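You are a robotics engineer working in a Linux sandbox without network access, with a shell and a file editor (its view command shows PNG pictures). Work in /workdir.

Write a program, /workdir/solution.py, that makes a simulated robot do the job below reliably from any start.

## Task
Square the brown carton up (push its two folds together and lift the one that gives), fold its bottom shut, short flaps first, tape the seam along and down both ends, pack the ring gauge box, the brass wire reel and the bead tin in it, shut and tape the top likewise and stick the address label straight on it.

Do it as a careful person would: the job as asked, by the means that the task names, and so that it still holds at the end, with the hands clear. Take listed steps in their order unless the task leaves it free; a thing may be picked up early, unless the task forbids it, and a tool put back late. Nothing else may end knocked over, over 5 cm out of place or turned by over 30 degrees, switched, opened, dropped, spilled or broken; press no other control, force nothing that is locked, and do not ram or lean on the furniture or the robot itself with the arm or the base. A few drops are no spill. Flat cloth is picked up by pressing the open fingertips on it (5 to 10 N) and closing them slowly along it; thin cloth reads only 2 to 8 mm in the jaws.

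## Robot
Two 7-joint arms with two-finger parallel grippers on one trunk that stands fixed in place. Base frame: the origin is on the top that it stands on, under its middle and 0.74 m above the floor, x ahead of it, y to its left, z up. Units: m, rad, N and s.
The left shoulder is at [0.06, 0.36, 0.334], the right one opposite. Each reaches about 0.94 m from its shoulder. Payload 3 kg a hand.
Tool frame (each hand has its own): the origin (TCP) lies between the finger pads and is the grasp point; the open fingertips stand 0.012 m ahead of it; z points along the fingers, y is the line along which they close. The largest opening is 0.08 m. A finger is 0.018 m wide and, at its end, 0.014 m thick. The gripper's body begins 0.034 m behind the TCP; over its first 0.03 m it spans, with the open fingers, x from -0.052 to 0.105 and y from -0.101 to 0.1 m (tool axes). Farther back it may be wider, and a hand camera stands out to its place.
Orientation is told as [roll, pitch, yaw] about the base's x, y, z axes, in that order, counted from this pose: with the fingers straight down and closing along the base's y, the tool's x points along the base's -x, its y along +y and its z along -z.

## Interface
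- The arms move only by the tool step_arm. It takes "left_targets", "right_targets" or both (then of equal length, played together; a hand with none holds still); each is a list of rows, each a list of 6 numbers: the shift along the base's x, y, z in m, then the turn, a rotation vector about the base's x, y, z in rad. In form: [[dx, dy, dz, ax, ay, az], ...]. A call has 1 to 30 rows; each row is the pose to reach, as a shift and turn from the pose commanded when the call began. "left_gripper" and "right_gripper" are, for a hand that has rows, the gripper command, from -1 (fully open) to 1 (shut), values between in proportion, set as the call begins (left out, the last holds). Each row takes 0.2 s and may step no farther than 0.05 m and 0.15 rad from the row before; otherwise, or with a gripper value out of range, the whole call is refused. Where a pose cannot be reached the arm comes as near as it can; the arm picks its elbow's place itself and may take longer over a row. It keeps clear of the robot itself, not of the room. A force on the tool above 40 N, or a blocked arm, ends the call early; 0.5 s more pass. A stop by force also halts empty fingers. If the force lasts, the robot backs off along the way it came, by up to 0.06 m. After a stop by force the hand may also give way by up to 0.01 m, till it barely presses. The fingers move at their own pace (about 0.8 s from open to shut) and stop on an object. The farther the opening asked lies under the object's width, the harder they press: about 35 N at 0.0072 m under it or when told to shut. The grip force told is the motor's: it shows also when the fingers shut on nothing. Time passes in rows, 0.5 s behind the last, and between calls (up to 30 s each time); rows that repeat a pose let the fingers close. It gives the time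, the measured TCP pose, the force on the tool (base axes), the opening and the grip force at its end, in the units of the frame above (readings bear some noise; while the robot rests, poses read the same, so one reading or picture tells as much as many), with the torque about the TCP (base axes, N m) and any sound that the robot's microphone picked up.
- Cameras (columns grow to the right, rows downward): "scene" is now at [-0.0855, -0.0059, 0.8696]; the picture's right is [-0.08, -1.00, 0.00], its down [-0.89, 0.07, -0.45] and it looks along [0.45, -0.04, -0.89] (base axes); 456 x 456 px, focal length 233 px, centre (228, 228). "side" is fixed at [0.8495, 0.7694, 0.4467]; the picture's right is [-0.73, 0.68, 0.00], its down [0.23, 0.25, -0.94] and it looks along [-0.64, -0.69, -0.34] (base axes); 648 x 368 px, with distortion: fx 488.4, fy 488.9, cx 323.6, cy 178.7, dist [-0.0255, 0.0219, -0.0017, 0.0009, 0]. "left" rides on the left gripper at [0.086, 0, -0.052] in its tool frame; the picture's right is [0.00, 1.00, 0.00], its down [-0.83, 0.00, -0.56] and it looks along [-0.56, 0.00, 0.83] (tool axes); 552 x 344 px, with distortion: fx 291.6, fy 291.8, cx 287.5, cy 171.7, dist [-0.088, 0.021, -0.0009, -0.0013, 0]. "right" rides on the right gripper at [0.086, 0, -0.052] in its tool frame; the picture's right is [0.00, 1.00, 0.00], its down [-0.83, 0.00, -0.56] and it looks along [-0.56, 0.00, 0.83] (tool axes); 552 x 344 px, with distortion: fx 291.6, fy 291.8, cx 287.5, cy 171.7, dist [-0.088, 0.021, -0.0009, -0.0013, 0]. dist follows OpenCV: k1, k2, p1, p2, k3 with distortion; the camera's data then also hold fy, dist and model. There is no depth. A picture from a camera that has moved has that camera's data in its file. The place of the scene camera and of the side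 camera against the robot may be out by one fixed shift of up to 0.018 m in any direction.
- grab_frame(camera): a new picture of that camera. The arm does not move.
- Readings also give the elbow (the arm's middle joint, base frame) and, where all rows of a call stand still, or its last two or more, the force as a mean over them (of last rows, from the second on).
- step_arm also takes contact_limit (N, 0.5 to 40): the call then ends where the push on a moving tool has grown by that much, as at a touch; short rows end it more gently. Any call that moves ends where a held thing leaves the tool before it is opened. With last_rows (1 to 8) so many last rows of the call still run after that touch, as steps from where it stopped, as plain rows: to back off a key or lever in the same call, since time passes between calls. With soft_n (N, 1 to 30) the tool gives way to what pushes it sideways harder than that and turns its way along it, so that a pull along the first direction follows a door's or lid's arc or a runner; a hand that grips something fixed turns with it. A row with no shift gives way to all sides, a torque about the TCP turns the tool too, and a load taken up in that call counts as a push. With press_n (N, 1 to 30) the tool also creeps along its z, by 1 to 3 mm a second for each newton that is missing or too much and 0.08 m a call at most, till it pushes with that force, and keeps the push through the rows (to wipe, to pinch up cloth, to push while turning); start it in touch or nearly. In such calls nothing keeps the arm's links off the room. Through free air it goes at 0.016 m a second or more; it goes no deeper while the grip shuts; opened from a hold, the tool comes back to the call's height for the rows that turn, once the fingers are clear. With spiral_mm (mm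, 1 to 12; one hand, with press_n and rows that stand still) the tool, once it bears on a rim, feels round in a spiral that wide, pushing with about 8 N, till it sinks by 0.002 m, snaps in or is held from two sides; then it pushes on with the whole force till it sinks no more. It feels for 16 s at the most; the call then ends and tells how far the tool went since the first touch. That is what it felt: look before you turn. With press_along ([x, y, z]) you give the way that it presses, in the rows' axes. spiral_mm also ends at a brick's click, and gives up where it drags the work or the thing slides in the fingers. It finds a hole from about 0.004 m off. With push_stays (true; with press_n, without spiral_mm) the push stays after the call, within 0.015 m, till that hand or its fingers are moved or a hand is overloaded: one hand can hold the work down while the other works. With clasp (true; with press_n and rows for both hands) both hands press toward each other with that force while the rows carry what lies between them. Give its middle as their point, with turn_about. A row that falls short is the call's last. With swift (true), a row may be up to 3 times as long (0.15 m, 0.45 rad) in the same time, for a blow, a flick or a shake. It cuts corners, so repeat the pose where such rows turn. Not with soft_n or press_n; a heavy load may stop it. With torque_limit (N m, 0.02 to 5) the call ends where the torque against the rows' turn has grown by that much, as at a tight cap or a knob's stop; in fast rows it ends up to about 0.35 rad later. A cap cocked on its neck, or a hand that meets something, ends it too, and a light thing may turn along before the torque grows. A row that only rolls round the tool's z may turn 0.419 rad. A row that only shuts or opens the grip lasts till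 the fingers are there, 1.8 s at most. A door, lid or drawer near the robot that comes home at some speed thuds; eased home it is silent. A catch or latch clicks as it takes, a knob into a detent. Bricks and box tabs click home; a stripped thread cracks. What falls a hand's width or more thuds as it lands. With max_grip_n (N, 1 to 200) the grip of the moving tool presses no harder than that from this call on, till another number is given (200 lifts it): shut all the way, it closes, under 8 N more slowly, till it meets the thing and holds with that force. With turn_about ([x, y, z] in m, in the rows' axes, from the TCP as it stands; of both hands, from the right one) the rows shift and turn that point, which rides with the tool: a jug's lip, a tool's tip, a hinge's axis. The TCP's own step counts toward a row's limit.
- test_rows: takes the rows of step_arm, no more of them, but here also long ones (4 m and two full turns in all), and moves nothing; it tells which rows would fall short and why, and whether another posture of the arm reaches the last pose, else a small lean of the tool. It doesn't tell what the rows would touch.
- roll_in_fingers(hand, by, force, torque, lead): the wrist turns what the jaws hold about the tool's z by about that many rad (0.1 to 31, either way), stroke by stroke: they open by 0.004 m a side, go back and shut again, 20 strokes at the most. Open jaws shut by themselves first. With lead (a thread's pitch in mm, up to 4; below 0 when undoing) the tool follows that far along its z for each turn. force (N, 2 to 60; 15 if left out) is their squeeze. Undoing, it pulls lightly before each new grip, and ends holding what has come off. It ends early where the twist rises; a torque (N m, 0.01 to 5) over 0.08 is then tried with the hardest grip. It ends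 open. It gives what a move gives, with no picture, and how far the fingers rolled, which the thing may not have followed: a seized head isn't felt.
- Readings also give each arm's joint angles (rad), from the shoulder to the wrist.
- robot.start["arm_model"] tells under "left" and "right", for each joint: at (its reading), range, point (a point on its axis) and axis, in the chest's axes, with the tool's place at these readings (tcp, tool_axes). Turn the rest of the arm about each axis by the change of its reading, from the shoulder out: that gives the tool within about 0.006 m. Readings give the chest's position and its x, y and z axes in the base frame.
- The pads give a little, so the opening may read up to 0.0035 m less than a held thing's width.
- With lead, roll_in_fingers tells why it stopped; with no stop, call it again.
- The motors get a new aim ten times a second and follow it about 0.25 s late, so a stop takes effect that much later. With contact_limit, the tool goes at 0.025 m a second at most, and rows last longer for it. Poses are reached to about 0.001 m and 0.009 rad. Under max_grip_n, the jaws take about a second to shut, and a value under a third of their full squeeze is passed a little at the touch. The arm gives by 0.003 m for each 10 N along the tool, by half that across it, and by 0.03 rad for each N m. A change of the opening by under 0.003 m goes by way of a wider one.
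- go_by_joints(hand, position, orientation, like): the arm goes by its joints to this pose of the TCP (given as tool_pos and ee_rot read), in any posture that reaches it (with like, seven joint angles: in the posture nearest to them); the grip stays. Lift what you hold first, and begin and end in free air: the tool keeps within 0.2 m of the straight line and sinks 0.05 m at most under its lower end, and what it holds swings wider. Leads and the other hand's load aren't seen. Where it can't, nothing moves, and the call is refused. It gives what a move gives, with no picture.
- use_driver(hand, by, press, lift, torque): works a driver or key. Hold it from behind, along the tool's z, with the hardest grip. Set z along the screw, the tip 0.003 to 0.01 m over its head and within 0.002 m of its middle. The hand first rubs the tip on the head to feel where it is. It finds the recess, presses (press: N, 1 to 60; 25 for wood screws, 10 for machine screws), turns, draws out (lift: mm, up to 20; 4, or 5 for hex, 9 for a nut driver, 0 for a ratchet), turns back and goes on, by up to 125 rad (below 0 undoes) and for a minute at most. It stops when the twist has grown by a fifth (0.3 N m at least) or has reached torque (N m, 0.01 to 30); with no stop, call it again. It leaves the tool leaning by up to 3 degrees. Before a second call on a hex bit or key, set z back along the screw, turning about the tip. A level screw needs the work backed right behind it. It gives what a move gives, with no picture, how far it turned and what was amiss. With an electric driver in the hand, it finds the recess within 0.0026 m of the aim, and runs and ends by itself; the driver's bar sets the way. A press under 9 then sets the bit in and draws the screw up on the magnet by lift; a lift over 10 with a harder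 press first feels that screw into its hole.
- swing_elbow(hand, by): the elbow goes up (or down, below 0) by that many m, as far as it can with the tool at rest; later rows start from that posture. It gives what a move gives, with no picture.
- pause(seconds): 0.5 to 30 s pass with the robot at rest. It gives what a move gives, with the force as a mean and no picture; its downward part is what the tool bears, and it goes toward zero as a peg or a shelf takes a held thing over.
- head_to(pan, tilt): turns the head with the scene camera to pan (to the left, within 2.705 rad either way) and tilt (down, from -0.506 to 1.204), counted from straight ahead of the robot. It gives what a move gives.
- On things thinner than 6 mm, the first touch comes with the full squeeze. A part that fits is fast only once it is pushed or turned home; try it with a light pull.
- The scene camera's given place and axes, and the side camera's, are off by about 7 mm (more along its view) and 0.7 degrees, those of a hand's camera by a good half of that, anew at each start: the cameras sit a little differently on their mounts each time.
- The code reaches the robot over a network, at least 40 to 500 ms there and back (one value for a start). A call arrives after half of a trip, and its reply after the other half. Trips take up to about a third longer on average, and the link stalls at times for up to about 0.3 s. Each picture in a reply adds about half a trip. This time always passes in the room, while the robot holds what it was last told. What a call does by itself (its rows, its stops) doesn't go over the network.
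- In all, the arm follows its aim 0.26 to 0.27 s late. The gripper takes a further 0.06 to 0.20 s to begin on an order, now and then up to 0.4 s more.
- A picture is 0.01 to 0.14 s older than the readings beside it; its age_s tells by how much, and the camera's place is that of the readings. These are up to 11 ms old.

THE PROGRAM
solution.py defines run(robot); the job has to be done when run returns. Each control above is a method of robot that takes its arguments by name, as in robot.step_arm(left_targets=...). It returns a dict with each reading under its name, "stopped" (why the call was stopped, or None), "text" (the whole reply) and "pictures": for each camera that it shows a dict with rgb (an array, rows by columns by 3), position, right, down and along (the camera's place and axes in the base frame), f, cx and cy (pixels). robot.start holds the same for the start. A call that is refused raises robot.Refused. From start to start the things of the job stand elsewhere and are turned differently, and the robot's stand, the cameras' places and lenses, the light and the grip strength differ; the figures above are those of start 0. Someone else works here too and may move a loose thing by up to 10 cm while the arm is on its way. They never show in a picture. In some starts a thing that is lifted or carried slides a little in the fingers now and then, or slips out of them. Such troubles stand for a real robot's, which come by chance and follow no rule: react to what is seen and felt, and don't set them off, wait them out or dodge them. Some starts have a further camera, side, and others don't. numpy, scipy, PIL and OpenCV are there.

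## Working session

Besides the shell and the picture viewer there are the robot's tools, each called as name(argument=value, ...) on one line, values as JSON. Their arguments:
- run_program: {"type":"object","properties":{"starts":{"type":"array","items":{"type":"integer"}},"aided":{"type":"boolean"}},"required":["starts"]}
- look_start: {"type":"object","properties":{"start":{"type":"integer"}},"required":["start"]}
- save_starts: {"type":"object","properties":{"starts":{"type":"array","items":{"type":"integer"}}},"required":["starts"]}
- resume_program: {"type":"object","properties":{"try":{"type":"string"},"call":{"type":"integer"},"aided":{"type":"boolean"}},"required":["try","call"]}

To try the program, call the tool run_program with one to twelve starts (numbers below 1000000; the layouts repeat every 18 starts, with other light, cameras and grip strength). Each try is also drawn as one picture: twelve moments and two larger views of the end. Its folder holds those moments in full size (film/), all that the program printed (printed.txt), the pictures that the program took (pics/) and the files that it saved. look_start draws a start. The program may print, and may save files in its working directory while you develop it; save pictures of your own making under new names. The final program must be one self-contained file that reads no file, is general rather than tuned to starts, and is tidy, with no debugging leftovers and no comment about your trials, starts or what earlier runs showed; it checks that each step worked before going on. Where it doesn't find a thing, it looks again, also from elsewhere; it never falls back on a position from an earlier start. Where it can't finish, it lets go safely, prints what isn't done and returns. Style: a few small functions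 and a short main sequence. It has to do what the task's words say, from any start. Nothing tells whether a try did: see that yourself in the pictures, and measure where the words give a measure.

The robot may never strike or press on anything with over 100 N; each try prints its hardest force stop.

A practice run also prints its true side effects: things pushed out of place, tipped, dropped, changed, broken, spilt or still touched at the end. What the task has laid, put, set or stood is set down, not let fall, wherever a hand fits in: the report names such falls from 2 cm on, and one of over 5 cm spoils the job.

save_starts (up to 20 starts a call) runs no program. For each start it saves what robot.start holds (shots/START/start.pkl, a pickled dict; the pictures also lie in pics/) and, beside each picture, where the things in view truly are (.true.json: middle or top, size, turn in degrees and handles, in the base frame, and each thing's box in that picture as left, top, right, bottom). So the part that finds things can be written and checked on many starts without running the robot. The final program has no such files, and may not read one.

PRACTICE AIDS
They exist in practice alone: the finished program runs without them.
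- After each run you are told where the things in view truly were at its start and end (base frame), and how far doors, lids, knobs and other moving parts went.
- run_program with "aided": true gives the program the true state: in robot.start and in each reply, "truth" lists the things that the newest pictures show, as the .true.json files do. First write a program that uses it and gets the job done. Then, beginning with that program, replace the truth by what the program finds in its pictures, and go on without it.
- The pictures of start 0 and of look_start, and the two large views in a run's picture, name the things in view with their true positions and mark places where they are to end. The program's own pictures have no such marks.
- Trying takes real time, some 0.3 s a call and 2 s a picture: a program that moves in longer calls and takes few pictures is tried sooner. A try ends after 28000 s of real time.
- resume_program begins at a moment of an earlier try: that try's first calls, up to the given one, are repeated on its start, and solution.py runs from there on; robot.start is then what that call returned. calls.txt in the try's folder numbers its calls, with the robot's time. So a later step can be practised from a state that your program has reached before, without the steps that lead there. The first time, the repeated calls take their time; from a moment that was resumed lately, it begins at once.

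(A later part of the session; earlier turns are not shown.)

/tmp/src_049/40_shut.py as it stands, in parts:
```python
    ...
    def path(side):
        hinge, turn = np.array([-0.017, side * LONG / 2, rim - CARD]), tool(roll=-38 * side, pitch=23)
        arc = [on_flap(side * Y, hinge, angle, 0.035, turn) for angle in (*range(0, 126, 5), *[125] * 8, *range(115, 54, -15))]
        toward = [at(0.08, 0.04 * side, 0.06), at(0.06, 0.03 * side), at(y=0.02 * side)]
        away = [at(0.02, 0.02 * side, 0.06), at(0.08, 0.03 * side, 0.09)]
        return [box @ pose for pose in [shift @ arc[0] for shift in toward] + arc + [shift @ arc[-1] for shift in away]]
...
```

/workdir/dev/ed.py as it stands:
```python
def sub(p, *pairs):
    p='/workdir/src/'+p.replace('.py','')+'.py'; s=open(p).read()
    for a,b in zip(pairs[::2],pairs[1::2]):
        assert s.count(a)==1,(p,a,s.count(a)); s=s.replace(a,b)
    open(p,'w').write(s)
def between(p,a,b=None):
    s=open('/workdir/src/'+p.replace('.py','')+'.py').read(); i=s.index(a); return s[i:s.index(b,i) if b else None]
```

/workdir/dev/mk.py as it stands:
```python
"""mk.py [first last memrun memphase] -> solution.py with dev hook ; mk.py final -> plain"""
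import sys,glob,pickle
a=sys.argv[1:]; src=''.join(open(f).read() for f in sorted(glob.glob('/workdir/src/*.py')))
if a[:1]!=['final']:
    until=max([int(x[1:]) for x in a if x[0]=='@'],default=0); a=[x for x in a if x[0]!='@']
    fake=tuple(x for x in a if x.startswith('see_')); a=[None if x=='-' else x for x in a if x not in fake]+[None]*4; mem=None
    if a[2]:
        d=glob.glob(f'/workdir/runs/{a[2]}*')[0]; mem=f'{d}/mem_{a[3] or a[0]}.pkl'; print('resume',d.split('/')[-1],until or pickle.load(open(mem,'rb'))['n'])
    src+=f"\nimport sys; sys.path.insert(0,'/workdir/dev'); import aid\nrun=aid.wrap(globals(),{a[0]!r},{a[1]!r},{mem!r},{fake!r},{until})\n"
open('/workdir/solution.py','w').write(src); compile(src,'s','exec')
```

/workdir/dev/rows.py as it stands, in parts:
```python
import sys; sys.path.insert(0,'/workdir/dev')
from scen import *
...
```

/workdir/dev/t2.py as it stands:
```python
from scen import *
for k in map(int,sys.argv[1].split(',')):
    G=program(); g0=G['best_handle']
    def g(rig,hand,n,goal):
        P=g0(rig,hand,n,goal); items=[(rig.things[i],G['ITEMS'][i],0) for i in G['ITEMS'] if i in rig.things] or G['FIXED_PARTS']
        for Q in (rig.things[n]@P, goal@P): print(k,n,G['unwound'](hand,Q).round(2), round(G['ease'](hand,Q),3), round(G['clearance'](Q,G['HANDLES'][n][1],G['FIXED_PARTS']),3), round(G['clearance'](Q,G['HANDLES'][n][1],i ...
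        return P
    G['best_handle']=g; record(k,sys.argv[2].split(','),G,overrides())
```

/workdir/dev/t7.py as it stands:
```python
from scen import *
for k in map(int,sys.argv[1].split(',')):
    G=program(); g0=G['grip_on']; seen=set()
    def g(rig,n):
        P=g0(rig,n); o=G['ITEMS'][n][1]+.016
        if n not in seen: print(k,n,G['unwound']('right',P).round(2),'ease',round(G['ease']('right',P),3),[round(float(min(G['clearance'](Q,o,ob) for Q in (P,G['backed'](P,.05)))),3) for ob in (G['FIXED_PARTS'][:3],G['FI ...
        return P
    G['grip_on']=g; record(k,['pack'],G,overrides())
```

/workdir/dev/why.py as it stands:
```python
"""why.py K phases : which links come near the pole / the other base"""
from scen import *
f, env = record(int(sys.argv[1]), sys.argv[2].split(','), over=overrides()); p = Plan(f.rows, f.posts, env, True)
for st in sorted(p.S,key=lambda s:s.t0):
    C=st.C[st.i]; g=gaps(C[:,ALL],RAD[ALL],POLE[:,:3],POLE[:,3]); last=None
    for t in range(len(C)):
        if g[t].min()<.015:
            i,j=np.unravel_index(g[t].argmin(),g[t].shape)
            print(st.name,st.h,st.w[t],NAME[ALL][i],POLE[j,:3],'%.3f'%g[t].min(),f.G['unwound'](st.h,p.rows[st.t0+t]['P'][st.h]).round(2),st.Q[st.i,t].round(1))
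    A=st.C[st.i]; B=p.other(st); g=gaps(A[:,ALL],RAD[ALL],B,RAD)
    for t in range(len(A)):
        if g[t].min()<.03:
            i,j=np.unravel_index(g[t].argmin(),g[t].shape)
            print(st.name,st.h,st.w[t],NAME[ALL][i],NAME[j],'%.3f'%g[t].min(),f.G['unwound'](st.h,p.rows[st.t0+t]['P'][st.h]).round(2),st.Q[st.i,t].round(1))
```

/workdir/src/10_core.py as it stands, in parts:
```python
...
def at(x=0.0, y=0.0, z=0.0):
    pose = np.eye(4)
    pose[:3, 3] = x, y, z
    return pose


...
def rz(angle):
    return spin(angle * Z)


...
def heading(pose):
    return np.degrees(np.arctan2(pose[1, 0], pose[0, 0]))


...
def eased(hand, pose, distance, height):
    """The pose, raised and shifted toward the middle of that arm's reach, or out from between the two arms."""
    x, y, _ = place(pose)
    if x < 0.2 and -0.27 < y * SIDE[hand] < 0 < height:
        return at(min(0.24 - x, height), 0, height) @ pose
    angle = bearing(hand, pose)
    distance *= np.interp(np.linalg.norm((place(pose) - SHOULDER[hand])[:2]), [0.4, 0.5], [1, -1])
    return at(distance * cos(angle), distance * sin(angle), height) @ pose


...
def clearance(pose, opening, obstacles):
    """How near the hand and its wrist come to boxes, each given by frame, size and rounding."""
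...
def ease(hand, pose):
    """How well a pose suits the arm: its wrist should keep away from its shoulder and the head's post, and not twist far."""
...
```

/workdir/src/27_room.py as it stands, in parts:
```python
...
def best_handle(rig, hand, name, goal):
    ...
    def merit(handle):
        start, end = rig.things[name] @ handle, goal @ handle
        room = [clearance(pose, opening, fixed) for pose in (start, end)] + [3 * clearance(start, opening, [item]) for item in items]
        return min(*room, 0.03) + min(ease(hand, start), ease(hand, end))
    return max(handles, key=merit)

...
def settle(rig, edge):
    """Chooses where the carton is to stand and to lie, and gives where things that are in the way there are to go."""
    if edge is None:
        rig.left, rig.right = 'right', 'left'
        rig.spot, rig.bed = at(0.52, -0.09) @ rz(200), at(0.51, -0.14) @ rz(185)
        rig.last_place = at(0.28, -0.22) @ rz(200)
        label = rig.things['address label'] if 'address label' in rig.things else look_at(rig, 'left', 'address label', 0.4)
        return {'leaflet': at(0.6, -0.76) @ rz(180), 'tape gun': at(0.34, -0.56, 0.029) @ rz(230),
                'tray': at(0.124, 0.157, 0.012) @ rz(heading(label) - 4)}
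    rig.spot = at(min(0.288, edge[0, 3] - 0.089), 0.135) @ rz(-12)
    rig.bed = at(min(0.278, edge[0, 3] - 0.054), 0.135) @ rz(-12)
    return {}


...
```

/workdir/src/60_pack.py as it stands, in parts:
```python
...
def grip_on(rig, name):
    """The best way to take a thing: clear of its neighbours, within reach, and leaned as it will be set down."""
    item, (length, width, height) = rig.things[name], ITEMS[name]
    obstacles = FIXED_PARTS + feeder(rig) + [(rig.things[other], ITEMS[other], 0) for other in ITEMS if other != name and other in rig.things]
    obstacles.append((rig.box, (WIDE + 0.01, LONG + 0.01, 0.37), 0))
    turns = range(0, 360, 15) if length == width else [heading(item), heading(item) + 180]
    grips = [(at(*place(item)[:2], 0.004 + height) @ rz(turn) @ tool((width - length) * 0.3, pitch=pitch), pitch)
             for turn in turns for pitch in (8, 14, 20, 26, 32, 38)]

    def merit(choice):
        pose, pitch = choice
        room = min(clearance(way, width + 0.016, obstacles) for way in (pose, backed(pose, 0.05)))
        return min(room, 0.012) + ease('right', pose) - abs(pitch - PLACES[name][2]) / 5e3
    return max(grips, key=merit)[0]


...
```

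```bash
cd /workdir/dev; cat > /tmp/e.py <<'E'
import sys; sys.path.insert(0,'/workdir/dev')
from ed import *
sub('10_core',"at(min(0.24 - x, height), 0, height)","at(min(0.26 - x, 2 * height), 0, height)")
sub('27_room',"'tray': at(0.124, 0.157, 0.012) @ rz(heading(label) - 4)}","'tray': label @ at(0.142, -0.073, -0.063) @ rz(-3)}")
sub('60_pack',"for pitch in (8, 14, 20, 26, 32, 38)]","for pitch in range(-4, 39, 6)]")
E
python /tmp/e.py; python t2.py 3,4 make,pack,put | grep 'tray';python scen.py 3,4 make,pack,put | sed 's/\[.*\] //'; python why.py 3 make,pack,put;python why.py 4 make,pack,put; python t7.py 3,4
```

```text
3 tray [ 0.06  0.18  0.02  8.   -0.14  0.   89.  ] 0.186 0.027 0.0
3 tray [ 0.13  0.16  0.02  7.99 -0.42  0.   87.  ] 0.186 0.057 0.0
3 tray [ 0.12  0.17  0.02  7.99 -0.42  0.   87.  ] 0.186 0.045 0.045
3 tray [ 0.05  0.19  0.02  8.   -0.14  0.   89.  ] 0.186 0.018 0.018
4 tray [ 0.09  0.12  0.02 -0.14  8.    0.    1.  ] 0.184 0.009 0.006
4 tray [  0.13   0.13   0.02   2.47   7.61  -0.   -18.  ] 0.184 0.018 0.001
4 tray [  0.14   0.15   0.02   2.47   7.61  -0.   -18.  ] 0.184 0.041 0.041
4 tray [ 0.1   0.14  0.02 -0.14  8.    0.    1.  ] 0.184 0.023 0.023
3 park R env=-0.052@slide:slid+27
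3 park R env=-0.003@slide:slid+26
3 park L arms=0.035@pick:pick+15 cross=0.004@pick:pick+15
3 picking R arms=0.035@pick:pick+15 cross=0.004@pick:pick+15
3 park R env=0.009@slide:slid+18
3 total 41.5
4 park R env=-0.051@slide:slid+21
4 park R pole=-0.007@slide:slid+18
4 park L cross=0.017@pick:pick+15
4 picking R cross=0.017@pick:pick+15
4 park R lim7=0.084@slide:slid+18
4 total 37.9
picking right pick:pick+15 hand [0.06 0.   0.09] 0.013 [ 0.11  0.11  0.03  1.05 19.97 -0.   -3.  ] [0.9 0.5 0.5 2.4 0.4 0.4 1. ]
picking right pick:pick+15 hand [0.06 0.   0.09] 0.013 [ 0.11  0.11  0.03  1.05 19.97 -0.   -3.  ] [0.9 0.5 0.5 2.4 0.4 0.4 1. ]
picking right pick:pick+14 cam base 0.018 [  0.08   0.19   0.07  12.12  -7.     0.   240.  ] [ 1.   0.5  0.4  2.3 -1.   0.3 -1.9]
picking right pick:pick+15 cam base 0.008 [  0.08   0.19   0.05  12.12  -7.     0.   240.  ] [ 1.1  0.6  0.4  2.2 -1.1  0.3 -1.8]
picking right pick:pick+15 cam base 0.004 [  0.09   0.2    0.03  12.12  -7.     0.   240.  ] [ 1.1  0.6  0.3  2.2 -1.1  0.3 -1.8]
picking right pick:pick+15 cam base 0.004 [  0.09   0.2    0.03  12.12  -7.     0.   240.  ] [ 1.1  0.6  0.3  2.2 -1.1  0.3 -1.8]
picking right pick:pick+17 cam base 0.018 [  0.08   0.19   0.07  12.12  -7.     0.   240.  ] [ 1.   0.5  0.4  2.3 -1.   0.3 -1.9]
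park right slide:slid+17 hand [0.06 0.   0.09] -0.001 [ 0.1   0.12  0.04 -0.14  8.    0.    1.  ] [ 0.8  0.5  0.6  2.4 -0.4  0.4  1.7]
park right slide:slid+18 hand [0.06 0.   0.09] -0.007 [ 0.09  0.12  0.02 -0.14  8.    0.    1.  ] [ 0.8  0.6  0.5  2.4 -0.5  0.3  1.7]
park right slide:slid+26 hand [0.06 0.   0.09] -0.002 [ 0.11  0.12  0.02  0.84  7.85 -0.   -6.12] [ 0.8  0.6  0.5  2.4 -0.5  0.3  1.8]
park right slide:slid+26 hand [0.06 0.   0.09] 0.004 [  0.12   0.13   0.02   1.82   7.71  -0.   -13.25] [ 0.9  0.6  0.5  2.4 -0.4  0.3  1.9]
park right slide:slid+26 hand [0.06 0.   0.09] 0.008 [  0.13   0.13   0.02   2.47   7.61  -0.   -18.  ] [ 0.9  0.6  0.5  2.4 -0.4  0.3  2. ]
park right slide:slid+27 hand [0.06 0.   0.09] 0.012 [  0.13   0.13   0.04   2.47   7.61  -0.   -18.  ] [ 0.8  0.5  0.5  2.4 -0.4  0.3  1.9]
picking right pick:pick+15 cam base 0.026 [  0.13   0.21   0.03   9.89  30.43  -0.   -18.  ] [0.9 0.7 0.4 2.1 0.6 0.5 1. ]
picking right pick:pick+15 cam base 0.026 [  0.13   0.21   0.03   9.89  30.43  -0.   -18.  ] [0.9 0.7 0.4 2.1 0.6 0.5 1. ]
picking right pick:pick+14 hand base 0.019 [ 0.09  0.14  0.07 -5.18 19.32  0.   15.  ] [1.  0.5 0.5 2.3 0.2 0.6 1. ]
picking right pick:pick+15 hand base 0.017 [ 0.08  0.14  0.04 -5.18 19.32  0.   15.  ] [1.  0.5 0.5 2.3 0.2 0.5 1. ]
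picking right pick:pick+15 hand base 0.017 [ 0.08  0.14  0.03 -5.18 19.32  0.   15.  ] [1.  0.6 0.4 2.3 0.2 0.5 1. ]
picking right pick:pick+15 hand base 0.017 [ 0.08  0.14  0.03 -5.18 19.32  0.   15.  ] [1.  0.6 0.4 2.3 0.2 0.5 1. ]
picking right pick:pick+17 hand base 0.019 [ 0.09  0.14  0.07 -5.18 19.32  0.   15.  ] [1.  0.5 0.5 2.3 0.2 0.6 1. ]
park right slide:slid+26 hand [0.06 0.   0.09] 0.015 [ 0.1   0.14  0.02 -0.14  8.    0.    1.  ] [ 0.8  0.6  0.6  2.3 -0.6  0.4  1.8]
3 ring gauge box [ 0.11  0.11  0.03  1.05 19.97 -0.   -3.  ] ease 0.184 [0.027, 0.055, 0.033, 0.016]
3 brass wire reel [  0.17   0.19   0.03   5.18  19.32  -0.   -15.  ] ease 0.184 [0.1, 0.042, 0.017, 0.044]
3 bead tin [  0.09   0.2    0.03  12.12  -7.     0.   240.  ] ease 0.173 [0.063, 0.009, 0.053, 0.053]
4 ring gauge box [  0.13   0.21   0.03   9.89  30.43  -0.   -18.  ] ease 0.184 [0.098, 0.012, 0.038, 0.017]
4 brass wire reel [ 0.08  0.14  0.03 -5.18 19.32  0.   15.  ] ease 0.184 [0.032, 0.016, 0.04, 0.022]
4 bead tin [  0.16   0.11   0.03  -6.93  -4.     0.   120.  ] ease 0.186 [0.029, 0.023, 0.012, 0.012]
```

```bash
cd /workdir/dev; cat > /tmp/e.py <<'E'
import sys; sys.path.insert(0,'/workdir/dev')
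from ed import *
sub('27_room',"""        room = [clearance(pose, opening, fixed) for pose in (start, end)] + [3 * clearance(start, opening, [item]) for item in items]
        return min(*room, 0.03) + min(ease(hand, start), ease(hand, end))
""","""        room = min(*[clearance(pose, opening, fixed) for pose in (start, end)], 0.03)
        return room + min(ease(hand, start), ease(hand, end)) + 3 * sum(min(clearance(start, opening, [item]), 0.007) for item in items)
""")
E
python /tmp/e.py; python t2.py 3,4,8 make,pack,put | grep 'tray';python scen.py 3,4,0,11,13 all | sed 's/\[.*\] //'; cd ..; python dev/mk.py
```

```text
3 tray [ 0.02  0.17  0.02  8.   -0.14  0.   89.  ] 0.159 0.028 0.007
3 tray [ 0.09  0.15  0.02  7.99 -0.42  0.   87.  ] 0.186 0.028 -0.004
3 tray [ 0.12  0.17  0.02  7.99 -0.42  0.   87.  ] 0.186 0.045 0.045
3 tray [ 0.05  0.19  0.02  8.   -0.14  0.   89.  ] 0.186 0.018 0.018
4 tray [ 0.05  0.16  0.02  8.    0.14 -0.   91.  ] 0.169 0.02 0.008
4 tray [ 0.1   0.18  0.02  7.61 -2.47  0.   72.  ] 0.185 0.026 -0.007
4 tray [  0.14   0.15   0.02   2.47   7.61  -0.   -18.  ] 0.184 0.041 0.041
4 tray [ 0.1   0.14  0.02 -0.14  8.    0.    1.  ] 0.184 0.023 0.023
8 tray [   0.28   -0.22    0.02    7.79   -1.8     0.   -103.  ] 0.186 0.068 0.009
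8 tray [   0.32   -0.22    0.02    7.79   -1.8     0.   -103.  ] 0.186 0.097 0.0
8 tray [   0.3    -0.23    0.02    7.79   -1.8     0.   -103.  ] 0.186 0.073 0.073
8 tray [   0.26   -0.23    0.02    7.79   -1.8     0.   -103.  ] 0.186 0.046 0.046
3 park R env=-0.052@slide:slid+27
3 park L sv=0.037@stand_up:stan+10
3 front flap R jump=3.1
3 gun out R sv=0.045@fetch_gun:fetc+3 err=-0.008@fetch_gun:fetc+3 jump=2.7
3 taping R arms=0.039@tape_seam:tape+31
3 beside the gun L arms=0.039@tape_seam:tape+31
3 gun back R jump=2.2
3 park L lim4=0.071@lay_down:lay_+16
3 left end R jump=2.9
3 right end L jump=3.3
3 park L sv=0.037@stand_up:stan+10
3 splaying R jump=3.2
3 park L arms=0.035@pick:pick+15 cross=0.004@pick:pick+15
3 picking R arms=0.035@pick:pick+15 cross=0.004@pick:pick+15
3 front flap R lim4=0.027@fold_long_flaps:fold+21 jump=3.7
3 gun out R sv=0.045@fetch_gun:fetc+3 err=-0.008@fetch_gun:fetc+3 jump=2.7
3 taping R lim4=0.078@tape_seam:tape+36 env=0.008@tape_seam:tape+19
3 park L arms=-0.024@look_at:look+4 cross=-0.066@look_at:look+4
3 park R arms=-0.024@look_at:look+4 cross=-0.066@look_at:look+4
3 park R env=0.009@slide:slid+18
3 total 101.1
4 park R env=-0.051@slide:slid+21
4 park R pole=-0.000@slide:slid+17
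4 park L env=-0.010@slide:slid+26
4 park L sv=0.037@stand_up:stan+10
4 front flap R jump=3.1
4 gun out R sv=0.045@fetch_gun:fetc+3 err=-0.008@fetch_gun:fetc+3 jump=2.7
4 taping R arms=0.039@tape_seam:tape+31
4 beside the gun L arms=0.039@tape_seam:tape+31
4 gun back R jump=2.2
4 park L lim4=0.071@lay_down:lay_+16
4 left end R jump=2.9
4 right end L env=0.011@lay_down:lay_+19 jump=3.3
4 park L sv=0.037@stand_up:stan+10
4 splaying R jump=3.2
4 park L cross=0.017@pick:pick+15
4 picking R cross=0.017@pick:pick+15
4 front flap R lim4=0.027@fold_long_flaps:fold+21 jump=3.7
4 gun out R sv=0.045@fetch_gun:fetc+3 err=-0.008@fetch_gun:fetc+3 jump=2.7
4 taping R lim4=0.078@tape_seam:tape+36 env=0.008@tape_seam:tape+19
4 park L arms=0.004@look_at:look+4 cross=-0.060@look_at:look+4
4 park R arms=0.004@look_at:look+4 cross=-0.060@look_at:look+4
4 park R lim7=0.084@slide:slid+18
4 total 91.7
0 taping L arms=0.030@tape_seam:tape+33
0 beside the gun R pole=-0.033@hold_back_flap:hold+5 arms=0.030@tape_seam:tape+33
0 left end L lim1=0.050@park:park+321 err=-0.017@lay_down:lay_+25
0 taping L arms=0.042@tape_seam:tape+33
0 beside the gun R pole=-0.054@hold_back_flap:hold+5 arms=0.042@tape_seam:tape+33
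0 total 58.9
11 taping L arms=0.036@tape_seam:tape+33
11 beside the gun R pole=-0.032@hold_back_flap:hold+5 arms=0.036@tape_seam:tape+33
11 left end L lim4=0.071@lay_down:lay_+26
11 picking R lim4=0.036@pick:pick+17
11 taping L arms=0.045@tape_seam:tape+33
11 beside the gun R pole=-0.053@hold_back_flap:hold+5 arms=0.045@tape_seam:tape+33
11 total 46.3
13 park L lim4=0.021@fold_short_flaps:fold+8
13 front flap L jump=2.3
13 park L lim4=0.030@close_in:clos+4
13 beside the gun R pole=-0.007@hold_back_flap:hold+5
13 gun back L lim4=0.036@put_down:put_+3
13 left end L lim4=0.040@lay_down:lay_+26
13 park R sv=0.042@splay_front_flap:spla+13
13 park L lim4=0.017@fold_short_flaps:fold+8
13 back flap R sv=0.042@fold_long_flaps:fold+29
13 park L lim4=0.030@close_in:clos+4
13 beside the gun R pole=-0.023@tape_seam:tape+37
13 gun back L lim4=0.036@put_down:put_+3
13 total 46.9
```

```bash
cd /workdir; wc -l src/*.py
```

```text
  329 src/10_core.py
  124 src/20_sight.py
  217 src/25_things.py
  100 src/27_room.py
  105 src/30_square.py
  185 src/40_shut.py
   64 src/50_turn.py
   87 src/60_pack.py
   45 src/70_label.py
   45 src/90_main.py
 1301 total
```

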